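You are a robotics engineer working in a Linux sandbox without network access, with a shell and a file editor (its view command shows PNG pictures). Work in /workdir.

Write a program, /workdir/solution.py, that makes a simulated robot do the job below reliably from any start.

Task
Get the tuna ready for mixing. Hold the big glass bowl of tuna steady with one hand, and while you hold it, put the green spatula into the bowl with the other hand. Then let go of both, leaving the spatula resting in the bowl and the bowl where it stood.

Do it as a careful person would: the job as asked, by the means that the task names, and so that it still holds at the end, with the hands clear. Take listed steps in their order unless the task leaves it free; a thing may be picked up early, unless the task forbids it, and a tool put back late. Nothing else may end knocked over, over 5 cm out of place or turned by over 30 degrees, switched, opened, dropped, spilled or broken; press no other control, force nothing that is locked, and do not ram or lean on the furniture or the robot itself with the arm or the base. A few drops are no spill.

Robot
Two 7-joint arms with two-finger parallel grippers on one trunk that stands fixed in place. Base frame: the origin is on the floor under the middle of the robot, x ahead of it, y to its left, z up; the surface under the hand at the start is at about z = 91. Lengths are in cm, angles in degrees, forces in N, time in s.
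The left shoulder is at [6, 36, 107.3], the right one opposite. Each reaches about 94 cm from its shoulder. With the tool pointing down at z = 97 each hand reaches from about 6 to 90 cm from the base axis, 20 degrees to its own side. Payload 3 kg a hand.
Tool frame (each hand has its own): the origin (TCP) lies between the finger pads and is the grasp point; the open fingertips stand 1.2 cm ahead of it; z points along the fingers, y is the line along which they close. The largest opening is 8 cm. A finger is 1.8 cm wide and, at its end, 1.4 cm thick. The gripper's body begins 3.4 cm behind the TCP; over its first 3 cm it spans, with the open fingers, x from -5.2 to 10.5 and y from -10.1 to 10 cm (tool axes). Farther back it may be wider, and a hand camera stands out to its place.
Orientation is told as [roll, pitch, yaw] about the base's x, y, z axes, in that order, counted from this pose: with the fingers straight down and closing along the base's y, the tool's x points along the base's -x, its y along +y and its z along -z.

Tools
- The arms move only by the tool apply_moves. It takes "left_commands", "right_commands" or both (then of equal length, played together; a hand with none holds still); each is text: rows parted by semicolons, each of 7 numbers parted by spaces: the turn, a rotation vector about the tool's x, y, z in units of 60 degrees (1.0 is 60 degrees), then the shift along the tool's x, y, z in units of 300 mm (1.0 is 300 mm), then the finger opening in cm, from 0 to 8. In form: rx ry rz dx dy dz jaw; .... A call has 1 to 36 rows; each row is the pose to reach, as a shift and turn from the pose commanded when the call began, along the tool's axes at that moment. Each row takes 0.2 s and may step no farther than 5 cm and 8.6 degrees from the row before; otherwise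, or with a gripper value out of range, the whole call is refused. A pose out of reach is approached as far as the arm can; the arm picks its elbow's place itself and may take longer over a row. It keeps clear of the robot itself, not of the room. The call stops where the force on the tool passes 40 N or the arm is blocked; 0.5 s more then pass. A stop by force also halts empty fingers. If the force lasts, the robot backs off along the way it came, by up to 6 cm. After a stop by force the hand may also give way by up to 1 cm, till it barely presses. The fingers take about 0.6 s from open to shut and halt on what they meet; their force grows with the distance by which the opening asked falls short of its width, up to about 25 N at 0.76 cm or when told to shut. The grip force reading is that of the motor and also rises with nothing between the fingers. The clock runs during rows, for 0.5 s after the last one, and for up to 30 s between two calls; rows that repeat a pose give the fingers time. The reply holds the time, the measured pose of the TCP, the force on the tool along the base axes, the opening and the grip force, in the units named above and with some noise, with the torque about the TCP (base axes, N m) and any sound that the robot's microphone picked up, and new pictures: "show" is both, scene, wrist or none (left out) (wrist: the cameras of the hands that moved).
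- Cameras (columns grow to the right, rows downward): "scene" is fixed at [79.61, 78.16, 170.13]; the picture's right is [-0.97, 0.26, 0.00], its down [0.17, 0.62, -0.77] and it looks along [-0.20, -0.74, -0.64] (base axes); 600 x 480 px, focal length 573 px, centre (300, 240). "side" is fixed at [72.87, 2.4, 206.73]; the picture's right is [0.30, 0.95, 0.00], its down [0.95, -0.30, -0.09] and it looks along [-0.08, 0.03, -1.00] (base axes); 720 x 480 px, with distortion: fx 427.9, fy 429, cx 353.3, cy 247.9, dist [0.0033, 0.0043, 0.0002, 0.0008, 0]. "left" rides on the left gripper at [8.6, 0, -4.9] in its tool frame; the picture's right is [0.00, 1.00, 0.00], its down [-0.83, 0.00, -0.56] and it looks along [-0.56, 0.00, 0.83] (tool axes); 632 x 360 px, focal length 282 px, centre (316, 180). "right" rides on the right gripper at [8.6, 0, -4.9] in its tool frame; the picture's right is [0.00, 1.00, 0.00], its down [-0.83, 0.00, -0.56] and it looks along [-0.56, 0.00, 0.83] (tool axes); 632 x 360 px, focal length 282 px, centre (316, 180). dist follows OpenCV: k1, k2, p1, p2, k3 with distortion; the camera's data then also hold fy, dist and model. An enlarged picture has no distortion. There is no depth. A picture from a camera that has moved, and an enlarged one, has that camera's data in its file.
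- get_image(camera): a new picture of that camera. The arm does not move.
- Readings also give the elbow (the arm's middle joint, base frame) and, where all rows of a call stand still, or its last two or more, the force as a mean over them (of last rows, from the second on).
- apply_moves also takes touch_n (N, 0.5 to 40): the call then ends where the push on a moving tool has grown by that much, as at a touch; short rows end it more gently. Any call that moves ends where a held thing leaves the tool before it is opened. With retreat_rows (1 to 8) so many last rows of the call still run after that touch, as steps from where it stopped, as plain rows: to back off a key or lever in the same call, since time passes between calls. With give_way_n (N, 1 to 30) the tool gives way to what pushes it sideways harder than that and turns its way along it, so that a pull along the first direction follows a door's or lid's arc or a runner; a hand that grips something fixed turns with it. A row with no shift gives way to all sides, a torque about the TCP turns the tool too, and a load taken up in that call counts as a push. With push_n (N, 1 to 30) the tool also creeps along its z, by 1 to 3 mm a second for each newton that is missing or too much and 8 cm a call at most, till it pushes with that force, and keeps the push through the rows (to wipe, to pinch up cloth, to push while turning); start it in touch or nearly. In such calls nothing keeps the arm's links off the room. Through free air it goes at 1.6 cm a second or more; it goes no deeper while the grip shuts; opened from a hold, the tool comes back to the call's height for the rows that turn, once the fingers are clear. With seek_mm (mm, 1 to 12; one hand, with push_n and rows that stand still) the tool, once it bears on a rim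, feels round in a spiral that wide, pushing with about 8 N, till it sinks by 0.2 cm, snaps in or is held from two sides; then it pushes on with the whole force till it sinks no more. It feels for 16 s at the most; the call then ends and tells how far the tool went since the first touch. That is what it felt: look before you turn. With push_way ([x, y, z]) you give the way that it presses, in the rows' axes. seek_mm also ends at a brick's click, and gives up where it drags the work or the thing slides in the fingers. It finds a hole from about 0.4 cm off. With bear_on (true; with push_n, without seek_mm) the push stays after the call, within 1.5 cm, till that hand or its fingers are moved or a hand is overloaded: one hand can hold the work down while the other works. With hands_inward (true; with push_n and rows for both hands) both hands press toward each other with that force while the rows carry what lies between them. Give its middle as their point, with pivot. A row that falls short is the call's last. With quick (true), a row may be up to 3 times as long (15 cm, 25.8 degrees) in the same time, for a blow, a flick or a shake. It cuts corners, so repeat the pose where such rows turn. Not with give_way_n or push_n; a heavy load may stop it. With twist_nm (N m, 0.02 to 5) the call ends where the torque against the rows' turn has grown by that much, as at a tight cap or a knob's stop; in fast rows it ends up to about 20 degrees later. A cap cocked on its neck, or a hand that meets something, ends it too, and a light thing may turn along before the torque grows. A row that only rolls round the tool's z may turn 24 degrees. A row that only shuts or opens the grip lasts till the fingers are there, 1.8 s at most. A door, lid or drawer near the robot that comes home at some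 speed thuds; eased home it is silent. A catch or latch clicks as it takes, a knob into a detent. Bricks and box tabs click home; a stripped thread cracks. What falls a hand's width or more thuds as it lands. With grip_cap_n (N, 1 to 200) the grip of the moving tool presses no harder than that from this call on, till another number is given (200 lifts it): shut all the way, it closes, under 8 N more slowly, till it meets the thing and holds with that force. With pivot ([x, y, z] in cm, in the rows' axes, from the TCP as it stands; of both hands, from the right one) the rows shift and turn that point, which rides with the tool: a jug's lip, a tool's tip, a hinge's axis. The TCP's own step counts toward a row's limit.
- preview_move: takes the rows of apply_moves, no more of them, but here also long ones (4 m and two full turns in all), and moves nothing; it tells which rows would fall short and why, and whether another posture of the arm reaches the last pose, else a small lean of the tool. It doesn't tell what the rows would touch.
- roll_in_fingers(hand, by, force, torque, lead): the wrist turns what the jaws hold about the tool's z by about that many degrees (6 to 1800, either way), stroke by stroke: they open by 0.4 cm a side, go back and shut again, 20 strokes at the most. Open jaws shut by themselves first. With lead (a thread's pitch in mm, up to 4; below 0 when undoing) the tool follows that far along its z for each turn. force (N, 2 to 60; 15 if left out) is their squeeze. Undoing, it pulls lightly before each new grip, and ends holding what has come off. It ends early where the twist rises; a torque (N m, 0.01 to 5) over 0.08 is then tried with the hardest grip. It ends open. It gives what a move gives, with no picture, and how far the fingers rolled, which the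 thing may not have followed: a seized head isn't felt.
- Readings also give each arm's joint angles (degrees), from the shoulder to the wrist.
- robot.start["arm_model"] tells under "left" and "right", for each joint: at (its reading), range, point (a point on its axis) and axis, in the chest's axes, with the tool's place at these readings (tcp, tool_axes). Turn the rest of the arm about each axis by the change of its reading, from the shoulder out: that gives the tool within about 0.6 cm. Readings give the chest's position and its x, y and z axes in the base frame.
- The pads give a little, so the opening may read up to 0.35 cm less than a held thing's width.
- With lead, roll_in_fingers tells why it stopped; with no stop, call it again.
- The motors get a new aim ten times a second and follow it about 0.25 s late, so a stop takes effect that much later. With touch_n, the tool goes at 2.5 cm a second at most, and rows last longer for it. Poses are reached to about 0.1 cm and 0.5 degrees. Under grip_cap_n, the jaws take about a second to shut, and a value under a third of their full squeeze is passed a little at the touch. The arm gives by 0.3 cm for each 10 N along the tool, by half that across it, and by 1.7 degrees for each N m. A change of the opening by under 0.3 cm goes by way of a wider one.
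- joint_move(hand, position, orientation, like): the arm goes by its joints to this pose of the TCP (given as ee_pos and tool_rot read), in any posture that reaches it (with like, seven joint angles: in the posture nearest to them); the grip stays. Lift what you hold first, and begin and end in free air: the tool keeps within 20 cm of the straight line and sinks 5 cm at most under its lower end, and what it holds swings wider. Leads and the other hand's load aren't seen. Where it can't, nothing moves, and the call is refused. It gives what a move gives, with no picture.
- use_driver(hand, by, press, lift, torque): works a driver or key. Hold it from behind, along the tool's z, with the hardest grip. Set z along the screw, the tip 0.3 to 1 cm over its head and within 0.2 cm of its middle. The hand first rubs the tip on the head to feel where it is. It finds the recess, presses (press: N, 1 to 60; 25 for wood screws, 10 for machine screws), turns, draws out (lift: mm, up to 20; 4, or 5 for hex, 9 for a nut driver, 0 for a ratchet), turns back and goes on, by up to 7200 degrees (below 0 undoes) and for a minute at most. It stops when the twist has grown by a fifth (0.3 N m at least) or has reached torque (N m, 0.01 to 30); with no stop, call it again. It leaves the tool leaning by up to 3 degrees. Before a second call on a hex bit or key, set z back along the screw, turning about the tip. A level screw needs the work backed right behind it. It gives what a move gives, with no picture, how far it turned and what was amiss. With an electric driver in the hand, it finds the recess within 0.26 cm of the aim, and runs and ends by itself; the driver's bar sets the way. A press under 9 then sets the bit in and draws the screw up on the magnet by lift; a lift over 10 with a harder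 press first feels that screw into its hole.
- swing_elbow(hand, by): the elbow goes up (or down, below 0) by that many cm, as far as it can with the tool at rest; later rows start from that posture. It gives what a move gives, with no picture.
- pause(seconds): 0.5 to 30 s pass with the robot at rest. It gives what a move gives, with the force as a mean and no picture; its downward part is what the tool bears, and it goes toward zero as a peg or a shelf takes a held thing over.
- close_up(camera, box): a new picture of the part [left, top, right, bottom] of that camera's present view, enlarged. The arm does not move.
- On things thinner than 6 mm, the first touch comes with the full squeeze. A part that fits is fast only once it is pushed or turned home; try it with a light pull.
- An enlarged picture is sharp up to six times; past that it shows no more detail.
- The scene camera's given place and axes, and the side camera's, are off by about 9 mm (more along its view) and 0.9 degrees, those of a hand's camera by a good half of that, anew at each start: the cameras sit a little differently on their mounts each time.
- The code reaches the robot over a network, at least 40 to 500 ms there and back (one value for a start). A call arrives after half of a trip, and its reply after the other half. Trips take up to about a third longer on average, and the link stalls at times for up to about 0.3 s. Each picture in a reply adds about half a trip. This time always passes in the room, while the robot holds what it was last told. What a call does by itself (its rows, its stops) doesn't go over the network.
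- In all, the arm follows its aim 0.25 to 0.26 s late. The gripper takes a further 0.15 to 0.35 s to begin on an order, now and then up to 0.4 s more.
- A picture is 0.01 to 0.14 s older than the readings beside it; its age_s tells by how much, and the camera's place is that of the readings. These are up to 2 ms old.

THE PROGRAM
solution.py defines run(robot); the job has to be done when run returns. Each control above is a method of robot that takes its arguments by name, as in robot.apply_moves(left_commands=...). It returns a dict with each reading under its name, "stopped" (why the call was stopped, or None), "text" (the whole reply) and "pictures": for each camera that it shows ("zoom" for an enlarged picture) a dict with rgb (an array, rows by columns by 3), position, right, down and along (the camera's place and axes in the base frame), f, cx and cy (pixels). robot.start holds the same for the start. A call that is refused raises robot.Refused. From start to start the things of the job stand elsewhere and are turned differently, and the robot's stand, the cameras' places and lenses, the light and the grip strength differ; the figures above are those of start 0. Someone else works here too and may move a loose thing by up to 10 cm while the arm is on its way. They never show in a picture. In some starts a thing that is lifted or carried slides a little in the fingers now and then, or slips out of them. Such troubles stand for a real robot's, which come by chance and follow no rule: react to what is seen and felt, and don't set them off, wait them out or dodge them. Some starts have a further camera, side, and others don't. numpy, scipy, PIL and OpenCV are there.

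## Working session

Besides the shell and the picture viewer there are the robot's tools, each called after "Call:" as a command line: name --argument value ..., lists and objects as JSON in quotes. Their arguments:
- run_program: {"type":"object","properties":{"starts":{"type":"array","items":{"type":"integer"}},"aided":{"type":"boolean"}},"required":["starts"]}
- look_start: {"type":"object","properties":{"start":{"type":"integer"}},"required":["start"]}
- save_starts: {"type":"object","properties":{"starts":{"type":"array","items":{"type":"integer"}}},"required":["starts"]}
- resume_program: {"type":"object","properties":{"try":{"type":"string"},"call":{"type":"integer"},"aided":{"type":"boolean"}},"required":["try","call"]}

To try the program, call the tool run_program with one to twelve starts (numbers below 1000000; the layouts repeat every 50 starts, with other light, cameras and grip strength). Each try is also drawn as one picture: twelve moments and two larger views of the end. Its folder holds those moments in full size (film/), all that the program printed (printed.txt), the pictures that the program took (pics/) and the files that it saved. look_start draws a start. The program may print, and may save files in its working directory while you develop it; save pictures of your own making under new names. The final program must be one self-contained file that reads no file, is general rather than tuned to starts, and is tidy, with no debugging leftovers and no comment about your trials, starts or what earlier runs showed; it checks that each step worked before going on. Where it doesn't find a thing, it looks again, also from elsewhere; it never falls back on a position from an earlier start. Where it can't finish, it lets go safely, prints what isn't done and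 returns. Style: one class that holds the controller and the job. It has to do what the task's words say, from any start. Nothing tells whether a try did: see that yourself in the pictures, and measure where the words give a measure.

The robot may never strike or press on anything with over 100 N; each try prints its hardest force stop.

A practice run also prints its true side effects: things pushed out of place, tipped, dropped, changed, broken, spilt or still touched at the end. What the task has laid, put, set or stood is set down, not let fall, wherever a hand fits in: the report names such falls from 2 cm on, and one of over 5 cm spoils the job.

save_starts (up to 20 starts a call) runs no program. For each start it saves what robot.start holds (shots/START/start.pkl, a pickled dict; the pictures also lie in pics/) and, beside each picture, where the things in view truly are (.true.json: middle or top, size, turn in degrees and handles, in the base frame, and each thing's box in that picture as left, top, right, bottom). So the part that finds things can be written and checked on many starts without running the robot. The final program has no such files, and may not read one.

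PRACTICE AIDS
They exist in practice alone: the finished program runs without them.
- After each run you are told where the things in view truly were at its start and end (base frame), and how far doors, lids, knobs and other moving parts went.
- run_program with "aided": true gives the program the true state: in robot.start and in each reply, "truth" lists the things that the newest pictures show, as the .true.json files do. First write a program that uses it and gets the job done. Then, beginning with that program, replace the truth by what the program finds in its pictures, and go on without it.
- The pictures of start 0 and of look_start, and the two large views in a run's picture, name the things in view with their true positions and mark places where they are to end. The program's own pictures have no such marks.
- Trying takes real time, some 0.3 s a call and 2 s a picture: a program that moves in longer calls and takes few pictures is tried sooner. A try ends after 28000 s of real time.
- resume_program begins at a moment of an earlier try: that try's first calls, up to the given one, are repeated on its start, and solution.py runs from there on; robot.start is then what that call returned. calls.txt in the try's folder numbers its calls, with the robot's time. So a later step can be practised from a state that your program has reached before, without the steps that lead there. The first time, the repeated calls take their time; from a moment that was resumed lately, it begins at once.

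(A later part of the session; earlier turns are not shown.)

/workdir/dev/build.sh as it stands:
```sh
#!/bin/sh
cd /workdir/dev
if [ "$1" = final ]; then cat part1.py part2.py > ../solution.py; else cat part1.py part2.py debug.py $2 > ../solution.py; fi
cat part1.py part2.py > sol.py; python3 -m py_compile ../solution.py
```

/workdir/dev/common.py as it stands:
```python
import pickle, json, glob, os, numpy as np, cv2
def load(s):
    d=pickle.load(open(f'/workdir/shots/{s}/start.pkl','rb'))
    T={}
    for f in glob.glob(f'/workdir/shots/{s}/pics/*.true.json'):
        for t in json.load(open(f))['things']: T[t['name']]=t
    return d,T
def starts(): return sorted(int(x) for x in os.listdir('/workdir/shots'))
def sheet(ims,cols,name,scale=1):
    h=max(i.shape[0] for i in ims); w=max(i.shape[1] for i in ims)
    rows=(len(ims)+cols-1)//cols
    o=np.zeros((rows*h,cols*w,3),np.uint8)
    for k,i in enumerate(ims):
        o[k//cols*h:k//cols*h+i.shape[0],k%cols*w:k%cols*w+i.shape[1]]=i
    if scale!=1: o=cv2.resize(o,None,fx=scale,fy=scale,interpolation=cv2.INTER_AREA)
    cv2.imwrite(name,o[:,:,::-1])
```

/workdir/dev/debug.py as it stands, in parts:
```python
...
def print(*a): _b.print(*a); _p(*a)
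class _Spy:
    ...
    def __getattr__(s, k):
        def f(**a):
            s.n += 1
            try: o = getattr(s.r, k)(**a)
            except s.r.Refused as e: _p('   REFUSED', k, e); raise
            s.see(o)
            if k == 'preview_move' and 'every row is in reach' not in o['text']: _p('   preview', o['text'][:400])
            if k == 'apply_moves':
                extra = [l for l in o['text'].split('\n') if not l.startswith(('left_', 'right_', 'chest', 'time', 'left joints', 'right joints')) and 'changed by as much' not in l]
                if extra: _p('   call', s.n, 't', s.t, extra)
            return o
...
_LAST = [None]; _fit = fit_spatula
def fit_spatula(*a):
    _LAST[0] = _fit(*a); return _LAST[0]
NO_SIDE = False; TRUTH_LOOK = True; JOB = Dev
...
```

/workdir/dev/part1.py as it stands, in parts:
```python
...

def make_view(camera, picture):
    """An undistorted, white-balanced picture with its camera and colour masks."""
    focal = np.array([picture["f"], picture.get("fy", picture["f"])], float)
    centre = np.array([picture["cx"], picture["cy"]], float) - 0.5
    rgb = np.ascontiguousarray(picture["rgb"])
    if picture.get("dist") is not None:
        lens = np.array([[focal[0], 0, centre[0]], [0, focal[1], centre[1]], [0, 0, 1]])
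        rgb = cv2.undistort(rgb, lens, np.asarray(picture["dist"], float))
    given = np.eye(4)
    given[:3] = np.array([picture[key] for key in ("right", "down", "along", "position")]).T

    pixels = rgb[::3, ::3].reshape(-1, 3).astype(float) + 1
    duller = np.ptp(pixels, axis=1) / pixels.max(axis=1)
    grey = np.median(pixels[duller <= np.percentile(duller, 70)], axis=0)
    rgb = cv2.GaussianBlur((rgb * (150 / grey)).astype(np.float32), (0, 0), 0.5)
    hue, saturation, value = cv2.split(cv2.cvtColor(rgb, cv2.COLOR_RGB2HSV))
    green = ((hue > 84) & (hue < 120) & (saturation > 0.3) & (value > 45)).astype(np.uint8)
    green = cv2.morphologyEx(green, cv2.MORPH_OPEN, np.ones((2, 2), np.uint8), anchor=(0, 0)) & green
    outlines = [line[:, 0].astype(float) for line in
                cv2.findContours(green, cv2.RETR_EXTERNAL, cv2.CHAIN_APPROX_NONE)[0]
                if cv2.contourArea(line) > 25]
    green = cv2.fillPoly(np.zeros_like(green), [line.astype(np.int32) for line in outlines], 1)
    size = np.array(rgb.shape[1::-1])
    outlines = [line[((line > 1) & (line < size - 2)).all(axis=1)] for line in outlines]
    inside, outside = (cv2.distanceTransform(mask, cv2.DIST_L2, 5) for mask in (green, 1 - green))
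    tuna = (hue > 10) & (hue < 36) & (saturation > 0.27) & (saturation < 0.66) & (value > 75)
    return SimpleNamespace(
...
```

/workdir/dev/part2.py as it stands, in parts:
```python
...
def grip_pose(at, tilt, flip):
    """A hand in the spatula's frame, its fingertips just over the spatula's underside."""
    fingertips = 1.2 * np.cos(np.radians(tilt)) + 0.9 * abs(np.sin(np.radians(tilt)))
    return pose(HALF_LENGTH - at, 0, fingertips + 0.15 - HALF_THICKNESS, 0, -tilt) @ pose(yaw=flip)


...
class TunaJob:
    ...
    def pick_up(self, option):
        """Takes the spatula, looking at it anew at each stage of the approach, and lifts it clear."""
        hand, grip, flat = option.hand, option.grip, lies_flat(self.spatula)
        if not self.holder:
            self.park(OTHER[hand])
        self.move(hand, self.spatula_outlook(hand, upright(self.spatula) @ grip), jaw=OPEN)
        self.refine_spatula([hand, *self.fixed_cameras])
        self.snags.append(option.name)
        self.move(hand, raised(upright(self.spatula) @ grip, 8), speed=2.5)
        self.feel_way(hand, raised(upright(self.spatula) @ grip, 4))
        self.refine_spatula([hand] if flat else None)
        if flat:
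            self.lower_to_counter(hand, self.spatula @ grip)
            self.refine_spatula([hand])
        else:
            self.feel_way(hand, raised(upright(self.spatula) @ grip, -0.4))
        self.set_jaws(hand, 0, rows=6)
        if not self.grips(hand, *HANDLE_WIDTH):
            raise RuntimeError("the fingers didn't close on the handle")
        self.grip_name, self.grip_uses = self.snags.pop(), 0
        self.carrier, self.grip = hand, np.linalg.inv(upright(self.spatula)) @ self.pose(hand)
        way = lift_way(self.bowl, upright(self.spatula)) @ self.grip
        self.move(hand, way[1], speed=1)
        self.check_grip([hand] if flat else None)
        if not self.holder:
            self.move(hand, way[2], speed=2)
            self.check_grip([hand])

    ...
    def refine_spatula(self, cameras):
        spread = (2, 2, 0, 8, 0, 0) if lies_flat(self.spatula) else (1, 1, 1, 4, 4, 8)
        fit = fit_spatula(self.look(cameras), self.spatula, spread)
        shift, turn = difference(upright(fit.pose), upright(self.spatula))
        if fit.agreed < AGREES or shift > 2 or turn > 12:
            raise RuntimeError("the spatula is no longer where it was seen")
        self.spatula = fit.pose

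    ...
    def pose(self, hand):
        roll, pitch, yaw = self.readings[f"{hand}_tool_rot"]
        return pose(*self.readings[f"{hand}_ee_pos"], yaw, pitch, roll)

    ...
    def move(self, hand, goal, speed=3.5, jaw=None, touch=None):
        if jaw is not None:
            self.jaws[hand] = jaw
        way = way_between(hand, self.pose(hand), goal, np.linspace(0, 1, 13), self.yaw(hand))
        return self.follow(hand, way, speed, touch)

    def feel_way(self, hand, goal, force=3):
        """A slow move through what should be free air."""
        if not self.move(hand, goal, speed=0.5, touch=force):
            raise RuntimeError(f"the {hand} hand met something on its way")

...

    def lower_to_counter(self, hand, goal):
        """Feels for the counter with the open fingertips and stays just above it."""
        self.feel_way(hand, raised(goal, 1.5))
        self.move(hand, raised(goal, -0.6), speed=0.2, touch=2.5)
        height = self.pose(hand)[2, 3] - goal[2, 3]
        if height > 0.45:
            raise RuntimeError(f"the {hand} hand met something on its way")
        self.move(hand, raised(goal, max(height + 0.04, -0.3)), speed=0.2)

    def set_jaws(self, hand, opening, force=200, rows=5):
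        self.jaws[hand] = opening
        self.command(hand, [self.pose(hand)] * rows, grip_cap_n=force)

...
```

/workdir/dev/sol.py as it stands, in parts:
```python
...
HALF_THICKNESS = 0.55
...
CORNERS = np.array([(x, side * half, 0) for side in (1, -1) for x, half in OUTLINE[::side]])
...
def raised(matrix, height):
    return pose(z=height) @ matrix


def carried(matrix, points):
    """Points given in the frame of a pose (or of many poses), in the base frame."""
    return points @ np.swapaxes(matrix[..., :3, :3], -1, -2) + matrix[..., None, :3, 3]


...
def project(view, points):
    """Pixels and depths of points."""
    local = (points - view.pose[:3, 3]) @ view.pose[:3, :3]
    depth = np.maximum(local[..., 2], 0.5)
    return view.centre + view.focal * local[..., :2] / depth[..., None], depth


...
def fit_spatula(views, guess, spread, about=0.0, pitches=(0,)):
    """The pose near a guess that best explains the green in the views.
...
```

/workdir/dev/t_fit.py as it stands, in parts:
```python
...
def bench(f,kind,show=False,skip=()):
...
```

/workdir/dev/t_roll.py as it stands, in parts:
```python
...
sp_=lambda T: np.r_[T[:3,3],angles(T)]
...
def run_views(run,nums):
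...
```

```bash
cd /workdir/dev && sed -i 's/^def fit_spatula(\*a):/def fit_spatula(*a, **k):/; s/_LAST\[0\] = _fit(\*a);/_LAST[0] = _fit(*a, **k);/' debug.py && ./build.sh dev && cat ../runs/011_start6/log.txt | cut -c1-400; cat ../runs/011_start6/calls.txt | head -40 | tr '\n' ';'
```

```text
[0 0s] survey bowl [80.37 -4.38] ([80.3, -4.8, 96.3], -76.0, 0) spat [ 37.67   2.43  91.55 -77.63   0.     0.  ] ([37.1, 2.1, 91.5], -78.0, 0)
[1 0s] option ('left', 20.5, (20, 0)) 2.5
[6 10s] spat [ 37.19   2.24  91.55 -77.66   0.     0.  ] ([37.1, 2.1, 91.5], -78.0, 0) agreed 1.00
[9 16s] spat [ 36.95   2.97  91.55 -77.7    0.     0.  ] ([37.1, 2.1, 91.5], -78.0, 0) agreed 1.00
   call 11 t 20.8 ['stops so far: 1, the hardest at 40 N', 'stopped in row 11 (left hand): the force on the tool passed its limit at 40 N (the readings are from after the stop); the commanded pose is now the measured one']
   call 12 t 21.8 ['stops so far: 1, the hardest at 40 N']
[13 22s] spat [ 36.95   2.97  91.55 -77.7    0.     0.  ] ([37.1, 2.1, 91.5], -78.0, 0) agreed 1.00
Looking again: the spatula is no longer where it was seen
   call 14 t 23.5 ['stops so far: 1, the hardest at 40 N']
   call 15 t 26.4 ['stops so far: 1, the hardest at 40 N']
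   call 16 t 30.4 ['stops so far: 1, the hardest at 40 N']
[20 30s] survey bowl [80.31 -4.81] ([80.3, -4.8, 96.3], -76.0, 0) spat [ 37.15   1.93  91.55 -77.88   0.     0.  ] ([37.1, 2.1, 91.5], -78.0, 0)
[21 30s] option ('left', 23, (20, 0)) 0.2
   call 22 t 38.4 ['stops so far: 1, the hardest at 40 N']
[25 38s] spat [ 37.08   2.05  91.55 -77.84   0.     0.  ] ([37.1, 2.1, 91.5], -78.0, 0) agreed 1.00
   call 26 t 41.7 ['stops so far: 1, the hardest at 40 N']
   call 27 t 44.3 ['stops so far: 1, the hardest at 40 N']
[28 44s] spat [ 37.06   2.14  91.55 -77.96   0.     0.  ] ([37.1, 2.1, 91.5], -78.0, 0) agreed 1.00
   call 29 t 46.8 ['stops so far: 1, the hardest at 40 N']
   call 30 t 49.6 ['stops so far: 1, the hardest at 40 N']
   call 31 t 50.5 ['stops so far: 1, the hardest at 40 N']
[32 50s] spat [ 37.09   2.31  91.55 -77.84   0.     0.  ] ([37.1, 2.1, 91.5], -78.0, 0) agreed 1.00
   call 33 t 53.6 ['stops so far: 1, the hardest at 40 N']
[33 54s] jaws 0 left [ 35.17  10.95  92.48 -77.9  -20.1   -0.2 ] w 2.2 21.2 F [-0.1, 0.2, -0.1] M [-0.02, 0.04, 0.01] [46.7, -16.2, -4.7, 165.8, 37.6, 17.4, -70.7]
   call 34 t 54.7 ['stops so far: 1, the hardest at 40 N']
[35 55s] grip [ -8.85  -0.06   0.93  -0.06 -20.1   -0.2 ] spat [ 37.1    2.39  93.52 -77.74   0.1    0.  ] ([37.1, 2.3, 92.5], -77.0, 6) agreed 1.00
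1 2.8 s preview_move;2 6.1 s apply_moves;3 9.6 s apply_moves;4 9.8 s get_image;5 10.2 s get_image;6 10.5 s get_image;7 13.1 s apply_moves;8 15.6 s apply_moves;9 15.8 s get_image;10 18.0 s apply_moves;11 20.8 s apply_moves;12 21.8 s apply_moves;13 21.9 s get_image;14 23.5 s apply_moves;15 26.4 s apply_moves;16 30.4 s apply_moves;17 30.5 s get_image;18 30.9 s get_image;19 31.2 s get_image;20 31.5 s get_image;21 34.5 s preview_move;22 38.4 s apply_moves;23 38.6 s get_image;24 38.9 s get_image;25 39.2 s get_image;26 41.7 s apply_moves;27 44.3 s apply_moves;28 44.6 s get_image;29 46.8 s apply_moves;30 49.6 s apply_moves;31 50.5 s apply_moves;32 50.7 s get_image;33 53.6 s apply_moves;34 54.7 s apply_moves;35 54.9 s get_image;
```

View /workdir/runs/011_start6/film.png

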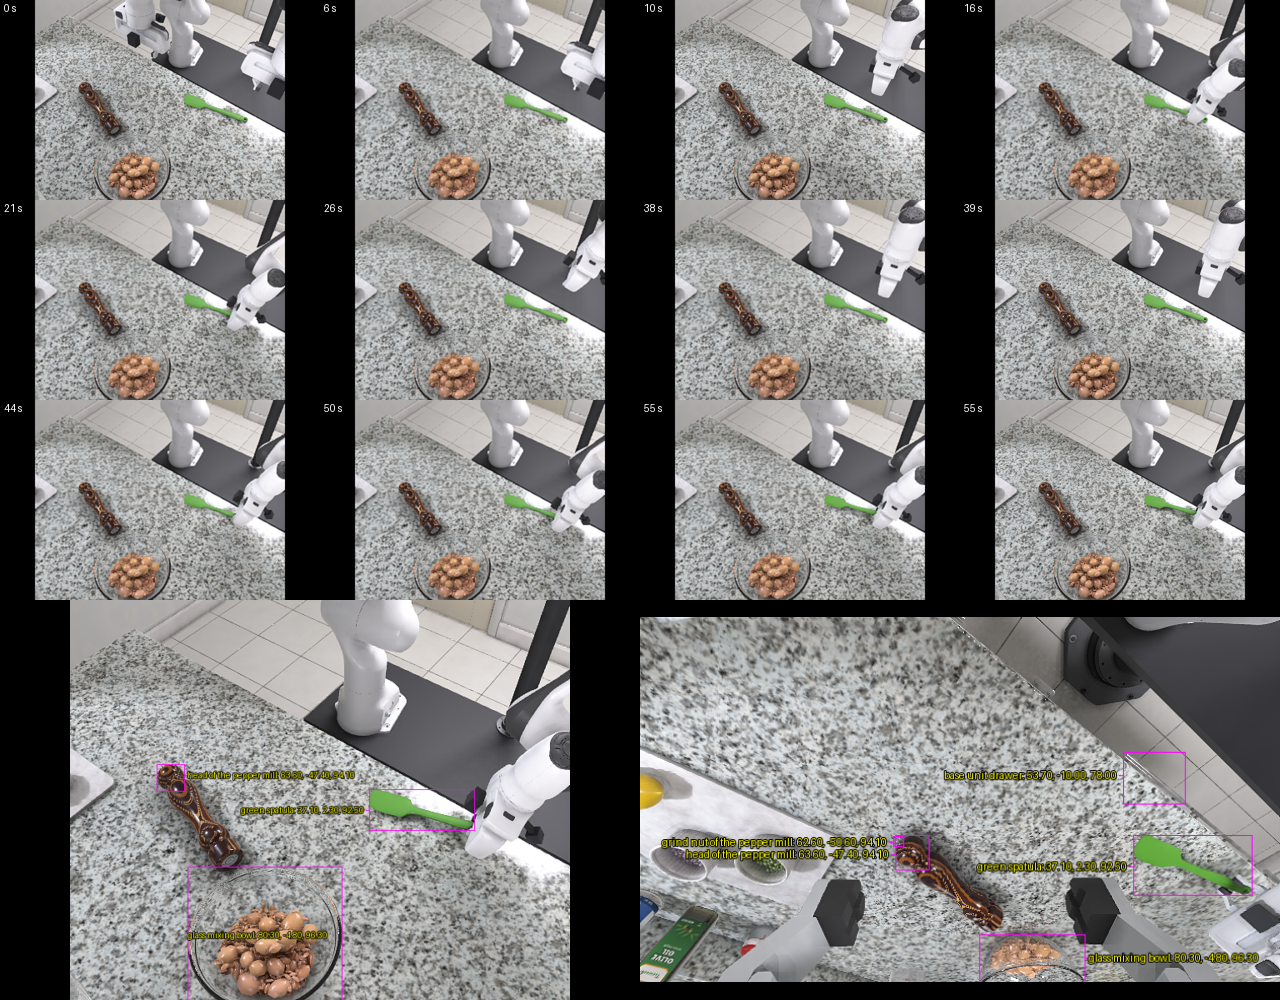

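```bash
cd /workdir/dev && ls ../runs/011_start6/pics/*.png | xargs -n1 basename | tr '\n' ' ' && cat > t_one.py <<'EOF'
from t_roll import *
run=sys.argv[1]; T=pose(*eval(sys.argv[2])); ims=[]
for n in map(int,sys.argv[3:]):
    V=run_views(run,[n]); v=V[0]; f=fit_spatula(V,T,(2,2,0,8,0,0)); print(n,sp_(f.pose),f.agreed,f.shown)
    im=cv2.resize(np.array(Image.open(glob.glob(f'/workdir/runs/{run}/pics/{n:03d}*.png')[0]).convert('RGB')),None,fx=1.5,fy=1.5)
    for P,col in ((T,(255,0,0)),(f.pose,(0,0,255))):
        cv2.polylines(im,[(project(v,carried(P,CORNERS))[0]*1.5+.25).astype(np.int32)],True,col,1)
    for l in v.outlines:
        for p in l[::2]: im[int(p[1]*1.5),int(p[0]*1.5)]=(255,255,0)
    ims.append(im)
sheet(ims,2,'/workdir/view/show.png')
EOF
```

```text
000_left.png 000_right.png 000_scene.png 000_side.png 005_left.png 006_scene.png 007_side.png 011_left.png 016_left.png 021_scene.png 022_right.png 023_left.png 024_side.png 028_left.png 029_scene.png 030_side.png 034_left.png 039_left.png 043_left.png 
```

```bash
cd /workdir/dev && python3 t_one.py 011_start6 "37.1,2.1,91.55,-78" 11 16 34 39
```

```text
11 [ 37.17   2.56  91.55 -77.84   0.     0.  ] 1.0 0.5933014354066986
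16 [ 37.55   2.11  91.55 -76.66   0.     0.  ] 1.0 0.2822966507177033
34 [ 37.28   1.87  91.55 -78.1    0.     0.  ] 1.0 0.5502392344497608
39 [ 37.39   2.32  91.55 -77.52   0.     0.  ] 1.0 0.3062200956937799
```

View /workdir/view/show.png

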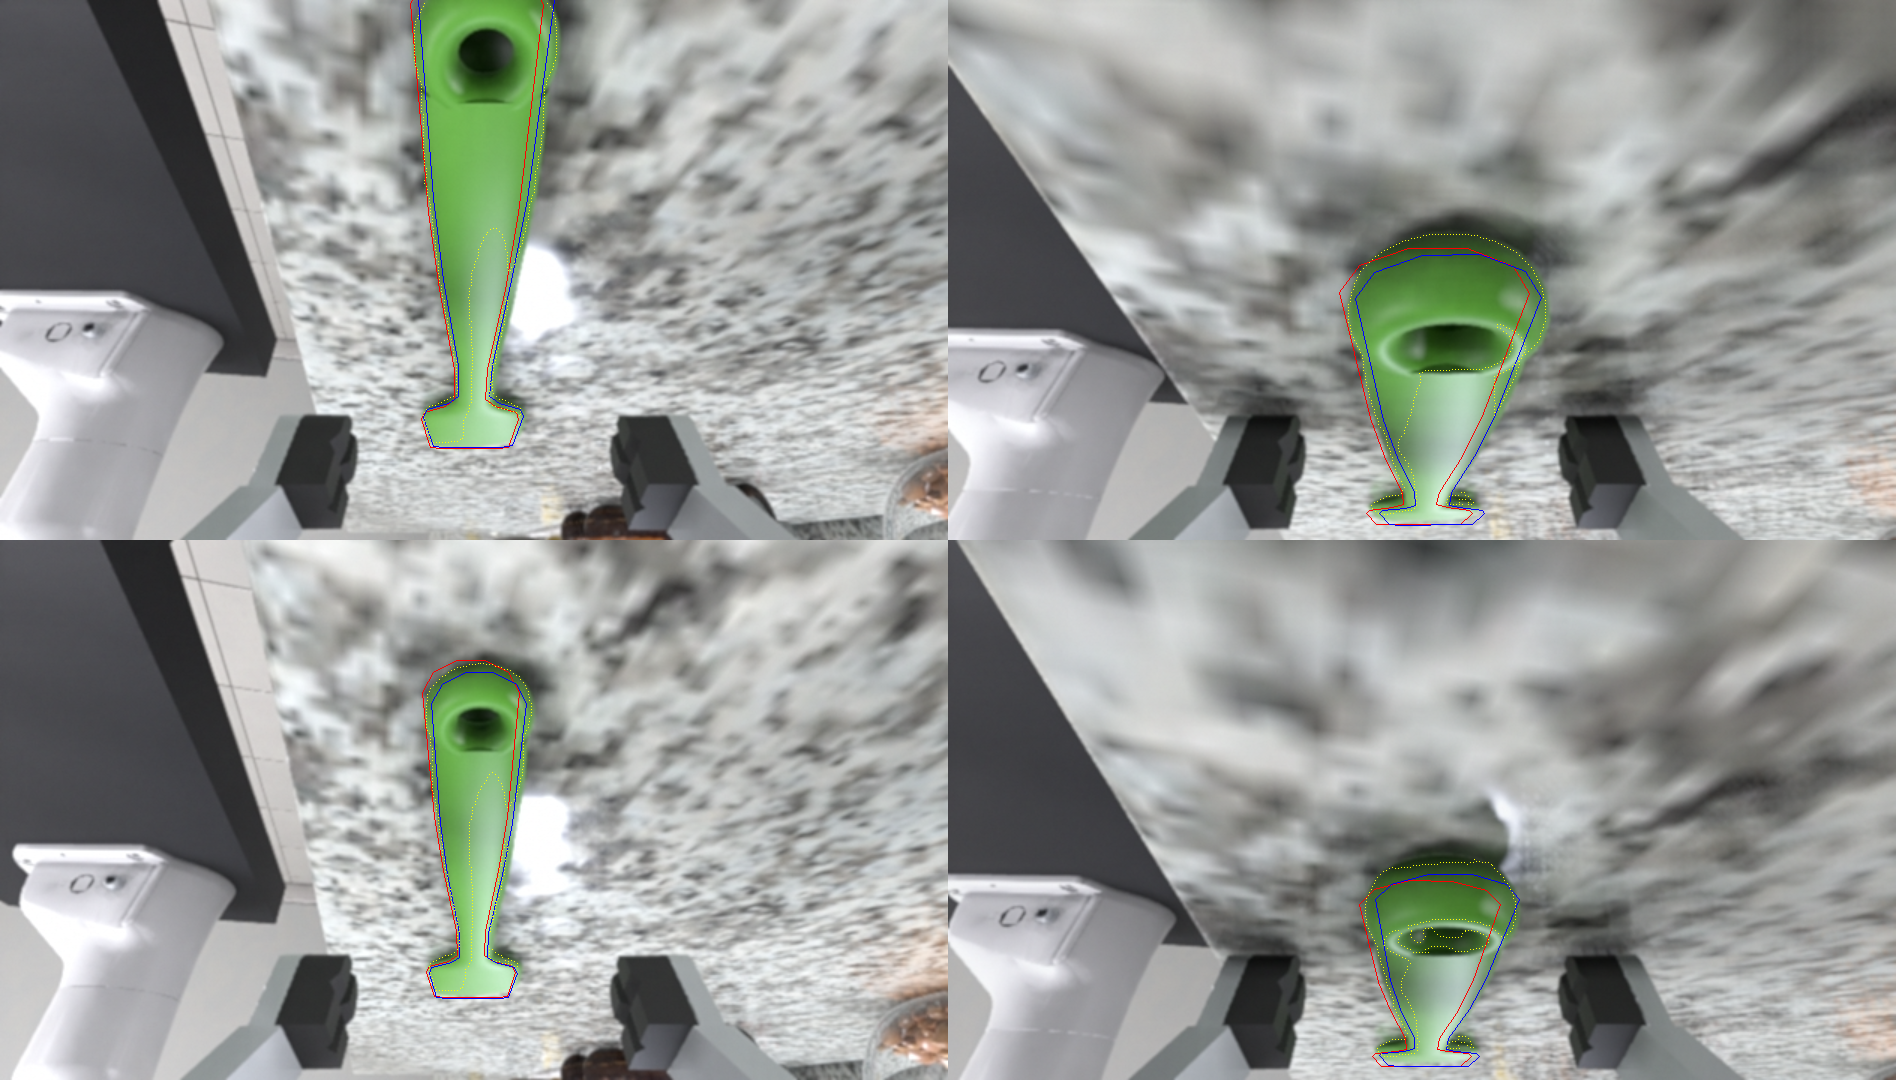

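```bash
cd /workdir/dev && python3 collect2.py | tr '\n' ' '; cat > t_fit4.py <<'EOF'
from t_fit import *
print('grip',bench(lambda V,g: fit_spatula(V,g,(1,.3,.3,1.5,10,2),-9,(0,-9,9)).pose,'grip'))
for sx in (2,.4): print('flat',sx,bench(lambda V,g: fit_spatula(V,g,(sx,2,0,8,0,0)).pose,'spat'))
EOF
python3 t_fit4.py; mv cases cases_strict
python3 - <<'EOF'
s=open('part1.py').read()
old=s[s.index("    green = ((hue > 84)"):s.index("    outlines = [line[:, 0]")]
new='''    green = (hue > 84) & (hue < 120) & (saturation > 0.3) & (value > 45)
    glare = (hue > 84) & (hue < 135) & (saturation > 0.13) & (value > 150)
    patches = cv2.connectedComponents(opened(green | glare))[1]
    green = (np.isin(patches, patches[opened(green) > 0]) & (patches > 0)).astype(np.uint8)
'''
s=s.replace(old,new)
s=s.replace('''def make_view(camera, picture):''','''def opened(mask):
    """A mask without its single pixels and threads."""
    mask = mask.astype(np.uint8)
    return cv2.morphologyEx(mask, cv2.MORPH_OPEN, np.ones((2, 2), np.uint8), anchor=(0, 0)) & mask


def make_view(camera, picture):''')
open('part1.py','w').write(s)
EOF
./build.sh dev; python3 collect2.py >/dev/null; python3 t_fit4.py;  python3 t_one.py 011_start6 "37.1,2.1,91.55,-78" 11 16 34 39
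```

```text
011_start0 4 011_start10 4 011_start11 4 011_start12 4 011_start2 4 011_start4 4 011_start5 4 011_start6 8 011_start7 4 011_start9 4 grip [[0.29, 0.75, 1.54], [0.06, 0.23, 0.32], [0.08, 0.21, 0.35], [0.25, 0.62, 1.19], [1.02, 2.88, 5.59], [0.06, 0.36, 3.02]]
flat 2 [[0.14, 0.33, 0.91], [0.08, 0.19, 0.26], [0.0, 0.0, 0.0], [0.41, 0.71, 2.24], [0.0, 0.0, 0.0], [0.0, 0.0, 0.0]]
flat 0.4 [[0.15, 0.4, 0.99], [0.08, 0.19, 0.26], [0.0, 0.0, 0.0], [0.4, 0.73, 2.16], [0.0, 0.0, 0.0], [0.0, 0.0, 0.0]]
grip [[0.29, 0.77, 1.55], [0.06, 0.23, 0.32], [0.08, 0.2, 0.35], [0.25, 0.63, 1.16], [1.01, 2.89, 5.7], [0.06, 0.35, 3.8]]
flat 2 [[0.15, 0.33, 1.01], [0.08, 0.19, 0.28], [0.0, 0.0, 0.0], [0.37, 0.68, 0.9], [0.0, 0.0, 0.0], [0.0, 0.0, 0.0]]
flat 0.4 [[0.15, 0.42, 0.96], [0.08, 0.19, 0.28], [0.0, 0.0, 0.0], [0.37, 0.67, 0.91], [0.0, 0.0, 0.0], [0.0, 0.0, 0.0]]
11 [ 37.15   2.68  91.55 -77.77   0.     0.  ] 1.0 0.9712918660287081
16 [ 37.39   2.08  91.55 -77.45   0.     0.  ] 1.0 0.7607655502392344
34 [ 37.36   1.9   91.55 -77.74   0.     0.  ] 1.0 0.9282296650717703
39 [ 37.35   2.32  91.55 -77.62   0.     0.  ] 1.0 0.7272727272727273
```

View /workdir/view/show.png

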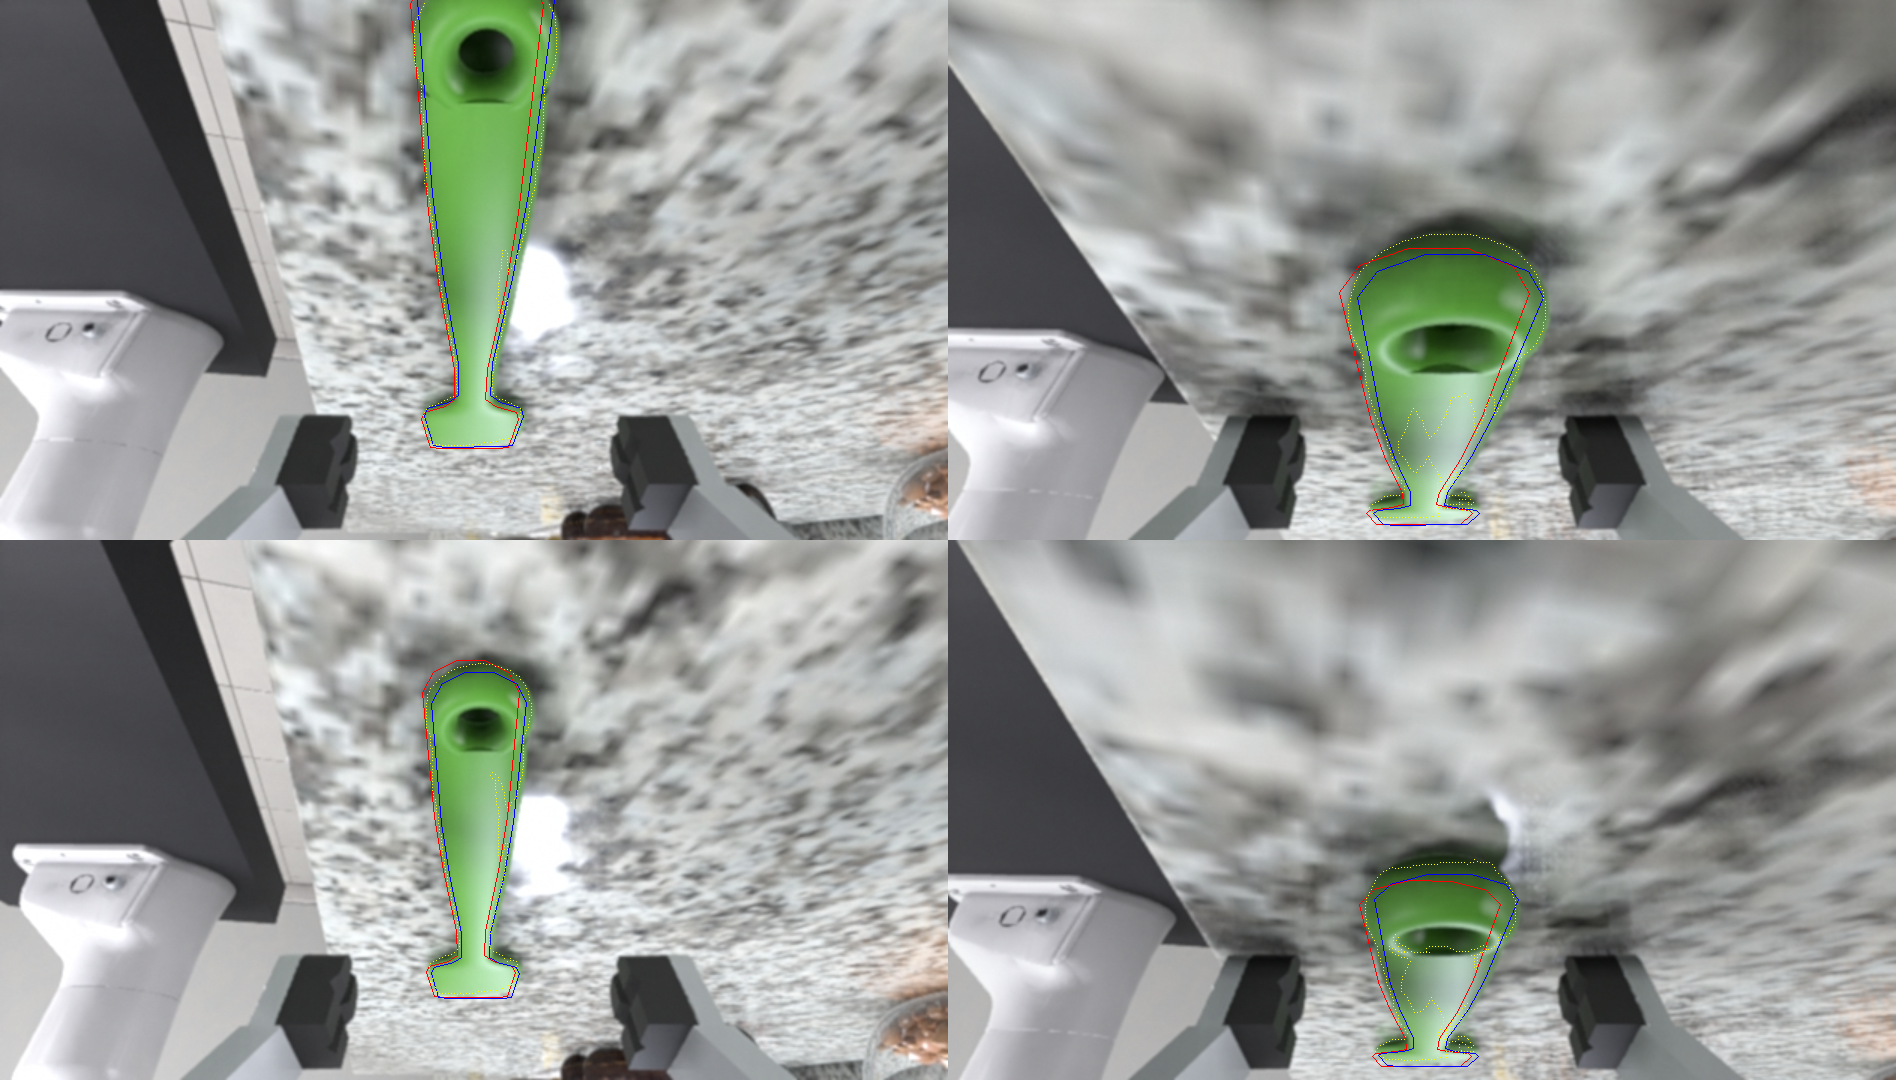

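```bash
cd /workdir/dev && rm -rf cases_strict && python3 - <<'EOF'
from t_roll import *
V=run_views('011_start6',[16])
for sx in (2,.4):
  for g in ((36.95,2.97),(37.1,2.1),(36.7,4.1),(37.5,0.1),(36.3,6.1),(37.9,-2)):
    f=fit_spatula(V,pose(*g,91.55,-77.7),(sx,2,0,8,0,0)); print(sx,g,sp_(f.pose),round(f.agreed,2),round(f.shown,2))
EOF
```

```text
2 (36.95, 2.97) [ 36.83   4.28  91.55 -77.37   0.     0.  ] 1.0 0.84
2 (37.1, 2.1) [ 37.38   2.08  91.55 -77.49   0.     0.  ] 1.0 0.77
2 (36.7, 4.1) [ 36.74   4.71  91.55 -77.3    0.     0.  ] 1.0 0.83
2 (37.5, 0.1) [ 37.3    2.05  91.55 -77.89   0.     0.  ] 1.0 0.75
2 (36.3, 6.1) [ 36.06   7.56  91.55 -78.15   0.     0.  ] 1.0 0.76
2 (37.9, -2) [ 37.19   2.01  91.55 -78.37   0.     0.  ] 1.0 0.74
0.4 (36.95, 2.97) [ 37.13   3.04  91.55 -77.77   0.     0.  ] 1.0 0.77
0.4 (37.1, 2.1) [ 37.38   2.08  91.55 -77.51   0.     0.  ] 1.0 0.77
0.4 (36.7, 4.1) [ 36.86   4.18  91.55 -77.3    0.     0.  ] 1.0 0.82
0.4 (37.5, 0.1) [ 37.24   1.62  91.55 -78.51   0.     0.  ] 1.0 0.71
0.4 (36.3, 6.1) [ 36.39   6.15  91.55 -77.96   0.     0.  ] 1.0 0.82
0.4 (37.9, -2) [ 38.11  -1.4   91.55 -77.59   0.     0.  ] 0.64 0.0
```

```bash
cd /workdir/dev && python3 - <<'EOF'
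s=open('part2.py').read()
old=s[s.index("    def lower_to_counter("):s.index("    def set_jaws(")]
new='''    def lower_to_counter(self, hand, goal):
        """Brings the open fingertips just over the counter; only at the very end may they touch."""
        self.feel_way(hand, raised(goal, 1))
        self.move(hand, goal, speed=0.2, touch=2.5)
        if self.pose(hand)[2, 3] > goal[2, 3] + 0.4:
            raise RuntimeError(f"the {hand} hand met something on its way")

'''
s=s.replace(old,new)
s=s.replace("fingertips + 0.15 - HALF_THICKNESS","fingertips + 0.1 - HALF_THICKNESS")
s=s.replace('''        self.refine_spatula([hand] if flat else None)
        if flat:
            self.lower_to_counter(hand, self.spatula @ grip)
            self.refine_spatula([hand])
''','''        self.refine_spatula([hand, *self.fixed_cameras] if flat else None)
        if flat:
            self.lower_to_counter(hand, self.spatula @ grip)
            self.refine_spatula([hand])
''')
s=s.replace("spread = (2, 2, 0, 8, 0, 0) if lies_flat","spread = (0.5, 2, 0, 8, 0, 0) if lies_flat")
open('part2.py','w').write(s)
s=open('debug.py').read()
s=s.replace("and 'changed by as much' not in l]","and 'changed by as much' not in l and not l.startswith('stops so far')]")
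open('debug.py','w').write(s)
EOF
./build.sh dev; timeout 500 python3 t_per.py | grep -v "99 99"
```

```text
65 () bowl 0.77 score 4.30 false 0.45 spat [1.06 0.11]
106 () bowl 0.81 score 5.73 false 0.53 spat [0.79 0.02]
bowl [0.3  0.54 0.81] spat [[0.31 0.58 1.06]
 [0.33 0.91 1.23]] score [[3.07 3.4  4.5  5.93]
 [0.33 0.38 0.45 0.61]] time [1.01 1.29]
65 ('side',) bowl 0.71 score 3.32 false 0.48 spat [1.15 0.11]
106 ('side',) bowl 0.92 score 4.81 false 0.56 spat [0.76 0.33]
bowl [0.31 0.67 0.92] spat [[ 0.44 99.   99.  ]
 [ 0.49 99.   99.  ]] score [[1.96 2.79 3.61 5.16]
 [0.34 0.39 0.46 0.65]] time [0.66 1.64]
```

Call:
run_program --starts '[6]' --aided true

```text
start 6: the program ran to its end; ended at 92 s after 64 calls; force stops 0; side effects: none; picture: runs/012_start6/film.png
truly, at the start (base frame, cm): glass mixing bowl middle [80.3, -4.8, 96.3], turned -76.0 degrees; green spatula middle [37.1, 2.1, 91.5], turned -78.0 degrees; pepper mill middle [67.8, -33.8, 94.1], turned -17.0 degrees; head of the pepper mill middle [63.6, -47.4, 94.1], turned to 0.0 degrees (shut 0.0, open 360.0); grind nut of the pepper mill middle [62.6, -50.6, 94.1], turned to 135.0 degrees (shut 0.0, open 270.0)
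truly, at the end (base frame, cm): glass mixing bowl middle [80.3, -4.8, 96.3], turned -77.0 degrees; green spatula middle [77.2, 3.8, 100.8], turned -69.0 degrees; grind nut of the pepper mill middle [62.6, -50.6, 94.1], turned to 135.0 degrees (shut 0.0, open 270.0); head of the pepper mill middle [63.6, -47.4, 94.1], turned to 0.0 degrees (shut 0.0, open 360.0)
truly, parts that move: head of the pepper mill turns from 0 (shut) to 360 (open) degrees: 0 at the start, 0 to 0 on the way, 0 at the end; grind nut of the pepper mill turns from 0 (shut) to 270 (open) degrees: 135 at the start, 135 to 135 on the way, 135 at the end; base unit drawer slides from 0 (shut) to 475 (open) mm: 0 at the start, 0 to 0 on the way, 0 at the end
Done: the spatula rests in the bowl and both hands are clear.
```

```bash
cd /workdir/runs/012_start6 && cut -c1-260 log.txt
```

```text
[0 0s] survey bowl [80.37 -4.38] ([80.3, -4.8, 96.3], -76.0, 0) spat [ 37.65   2.44  91.55 -77.76   0.     0.  ] ([37.1, 2.1, 91.5], -78.0, 0)
[1 0s] option ('left', 20.5, (20, 0)) 2.5
[6 10s] spat [ 37.19   2.29  91.55 -77.63   0.     0.  ] ([37.1, 2.1, 91.5], -78.0, 0) agreed 1.00
[11 16s] spat [ 37.16   2.3   91.55 -77.47   0.     0.  ] ([37.1, 2.1, 91.5], -78.0, 0) agreed 1.00
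[14 21s] spat [ 37.19   2.31  91.55 -77.37   0.     0.  ] ([37.1, 2.1, 91.5], -78.0, 0) agreed 1.00
[15 24s] jaws 0 left [ 35.79   8.64  92.48 -77.   -19.9   -0.3 ] w 2.04 20.5 F [0.1, 0.4, -0.3] M [0.02, -0.02, -0.01] [46.3, -12.6, -1.8, 162.5, 38.7, 16.8, -68.5]
[17 25s] grip [ -6.57   0.01   1.1    1.07 -20.69  -0.5 ] spat [ 37.14   2.21  93.34 -78.1    0.89   0.17] ([37.1, 2.1, 93.6], -78.0, 1) agreed 1.00
[19 28s] grip [ -6.59  -0.     1.11   1.09 -20.67  -0.47] spat [ 37.12   2.27 103.79 -78.12   0.48   0.43] ([37.1, 2.2, 104.0], -78.0, 0) agreed 0.97
[21 33s] hold right [-100    0    0] spat [ 71.24  19.96 114.29 -69.84  19.88   0.21]
[25 37s] bowl [80.31 -4.82] ([80.3, -4.8, 96.3], -76.0, 0)
[29 41s] bowl [80.25 -4.82] ([80.3, -4.8, 96.3], -76.0, 0)
[33 45s] bowl [80.31 -4.82] ([80.3, -4.8, 96.3], -76.0, 0)
[35 50s] jaws 0 right [ 78.21 -16.59 101.04  -9.5    0.2   14.3 ] w 0.46 21.1 F [-1.6, -0.8, 0.4] M [0.08, 0.09, 0.4] [14.4, 36.8, -3.1, 75.8, 17.1, 63.3, 14.4]
[39 50s] grip [ -6.6    0.04   0.91   1.13 -21.06  -0.44] spat [ 71.24  19.89 114.38 -69.93  20.37   0.05] ([71.3, 19.8, 114.4], -70.0, 20) agreed 0.98
[46 62s] grip [ -6.55   0.04   0.91   0.83 -21.47   0.13] spat [ 77.33   3.76 103.49 -69.99  20.36  -0.88] ([77.4, 3.7, 103.5], -70.0, 20) agreed 1.00
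[47 65s] before jaws 0 {'force': 3, 'rows': 10} left [ 75.19   9.17 105.51 -69.4   -1.8    0.5 ] w 2.05 20.8 F [0.1, -1.0, -2.1] M [0.02, 0.01, 0.0]
[49 68s]    true ([77.1, 4.0, 101.3], -69.0, 28)
[50 70s] before jaws 5.0 {} left [ 75.21   9.1  104.69 -69.4   -1.6    0.4 ] w 2.11 3.5 F [0.3, -0.4, 0.2] M [-0.01, 0.02, -0.03]
[52 72s]    true ([77.2, 3.8, 100.8], -69.0, 27)
[57 83s]    true ([77.2, 3.8, 100.8], -69.0, 27)
[64 91s] survey bowl [80.31 -4.81] ([80.3, -4.8, 96.3], -77.0, 0) spat [ 77.31   3.62 100.89 -69.85  27.38  -8.62] ([77.2, 3.8, 100.8], -69.0, 27)
Done: the spatula rests in the bowl and both hands are clear.
cpu 8.0
```

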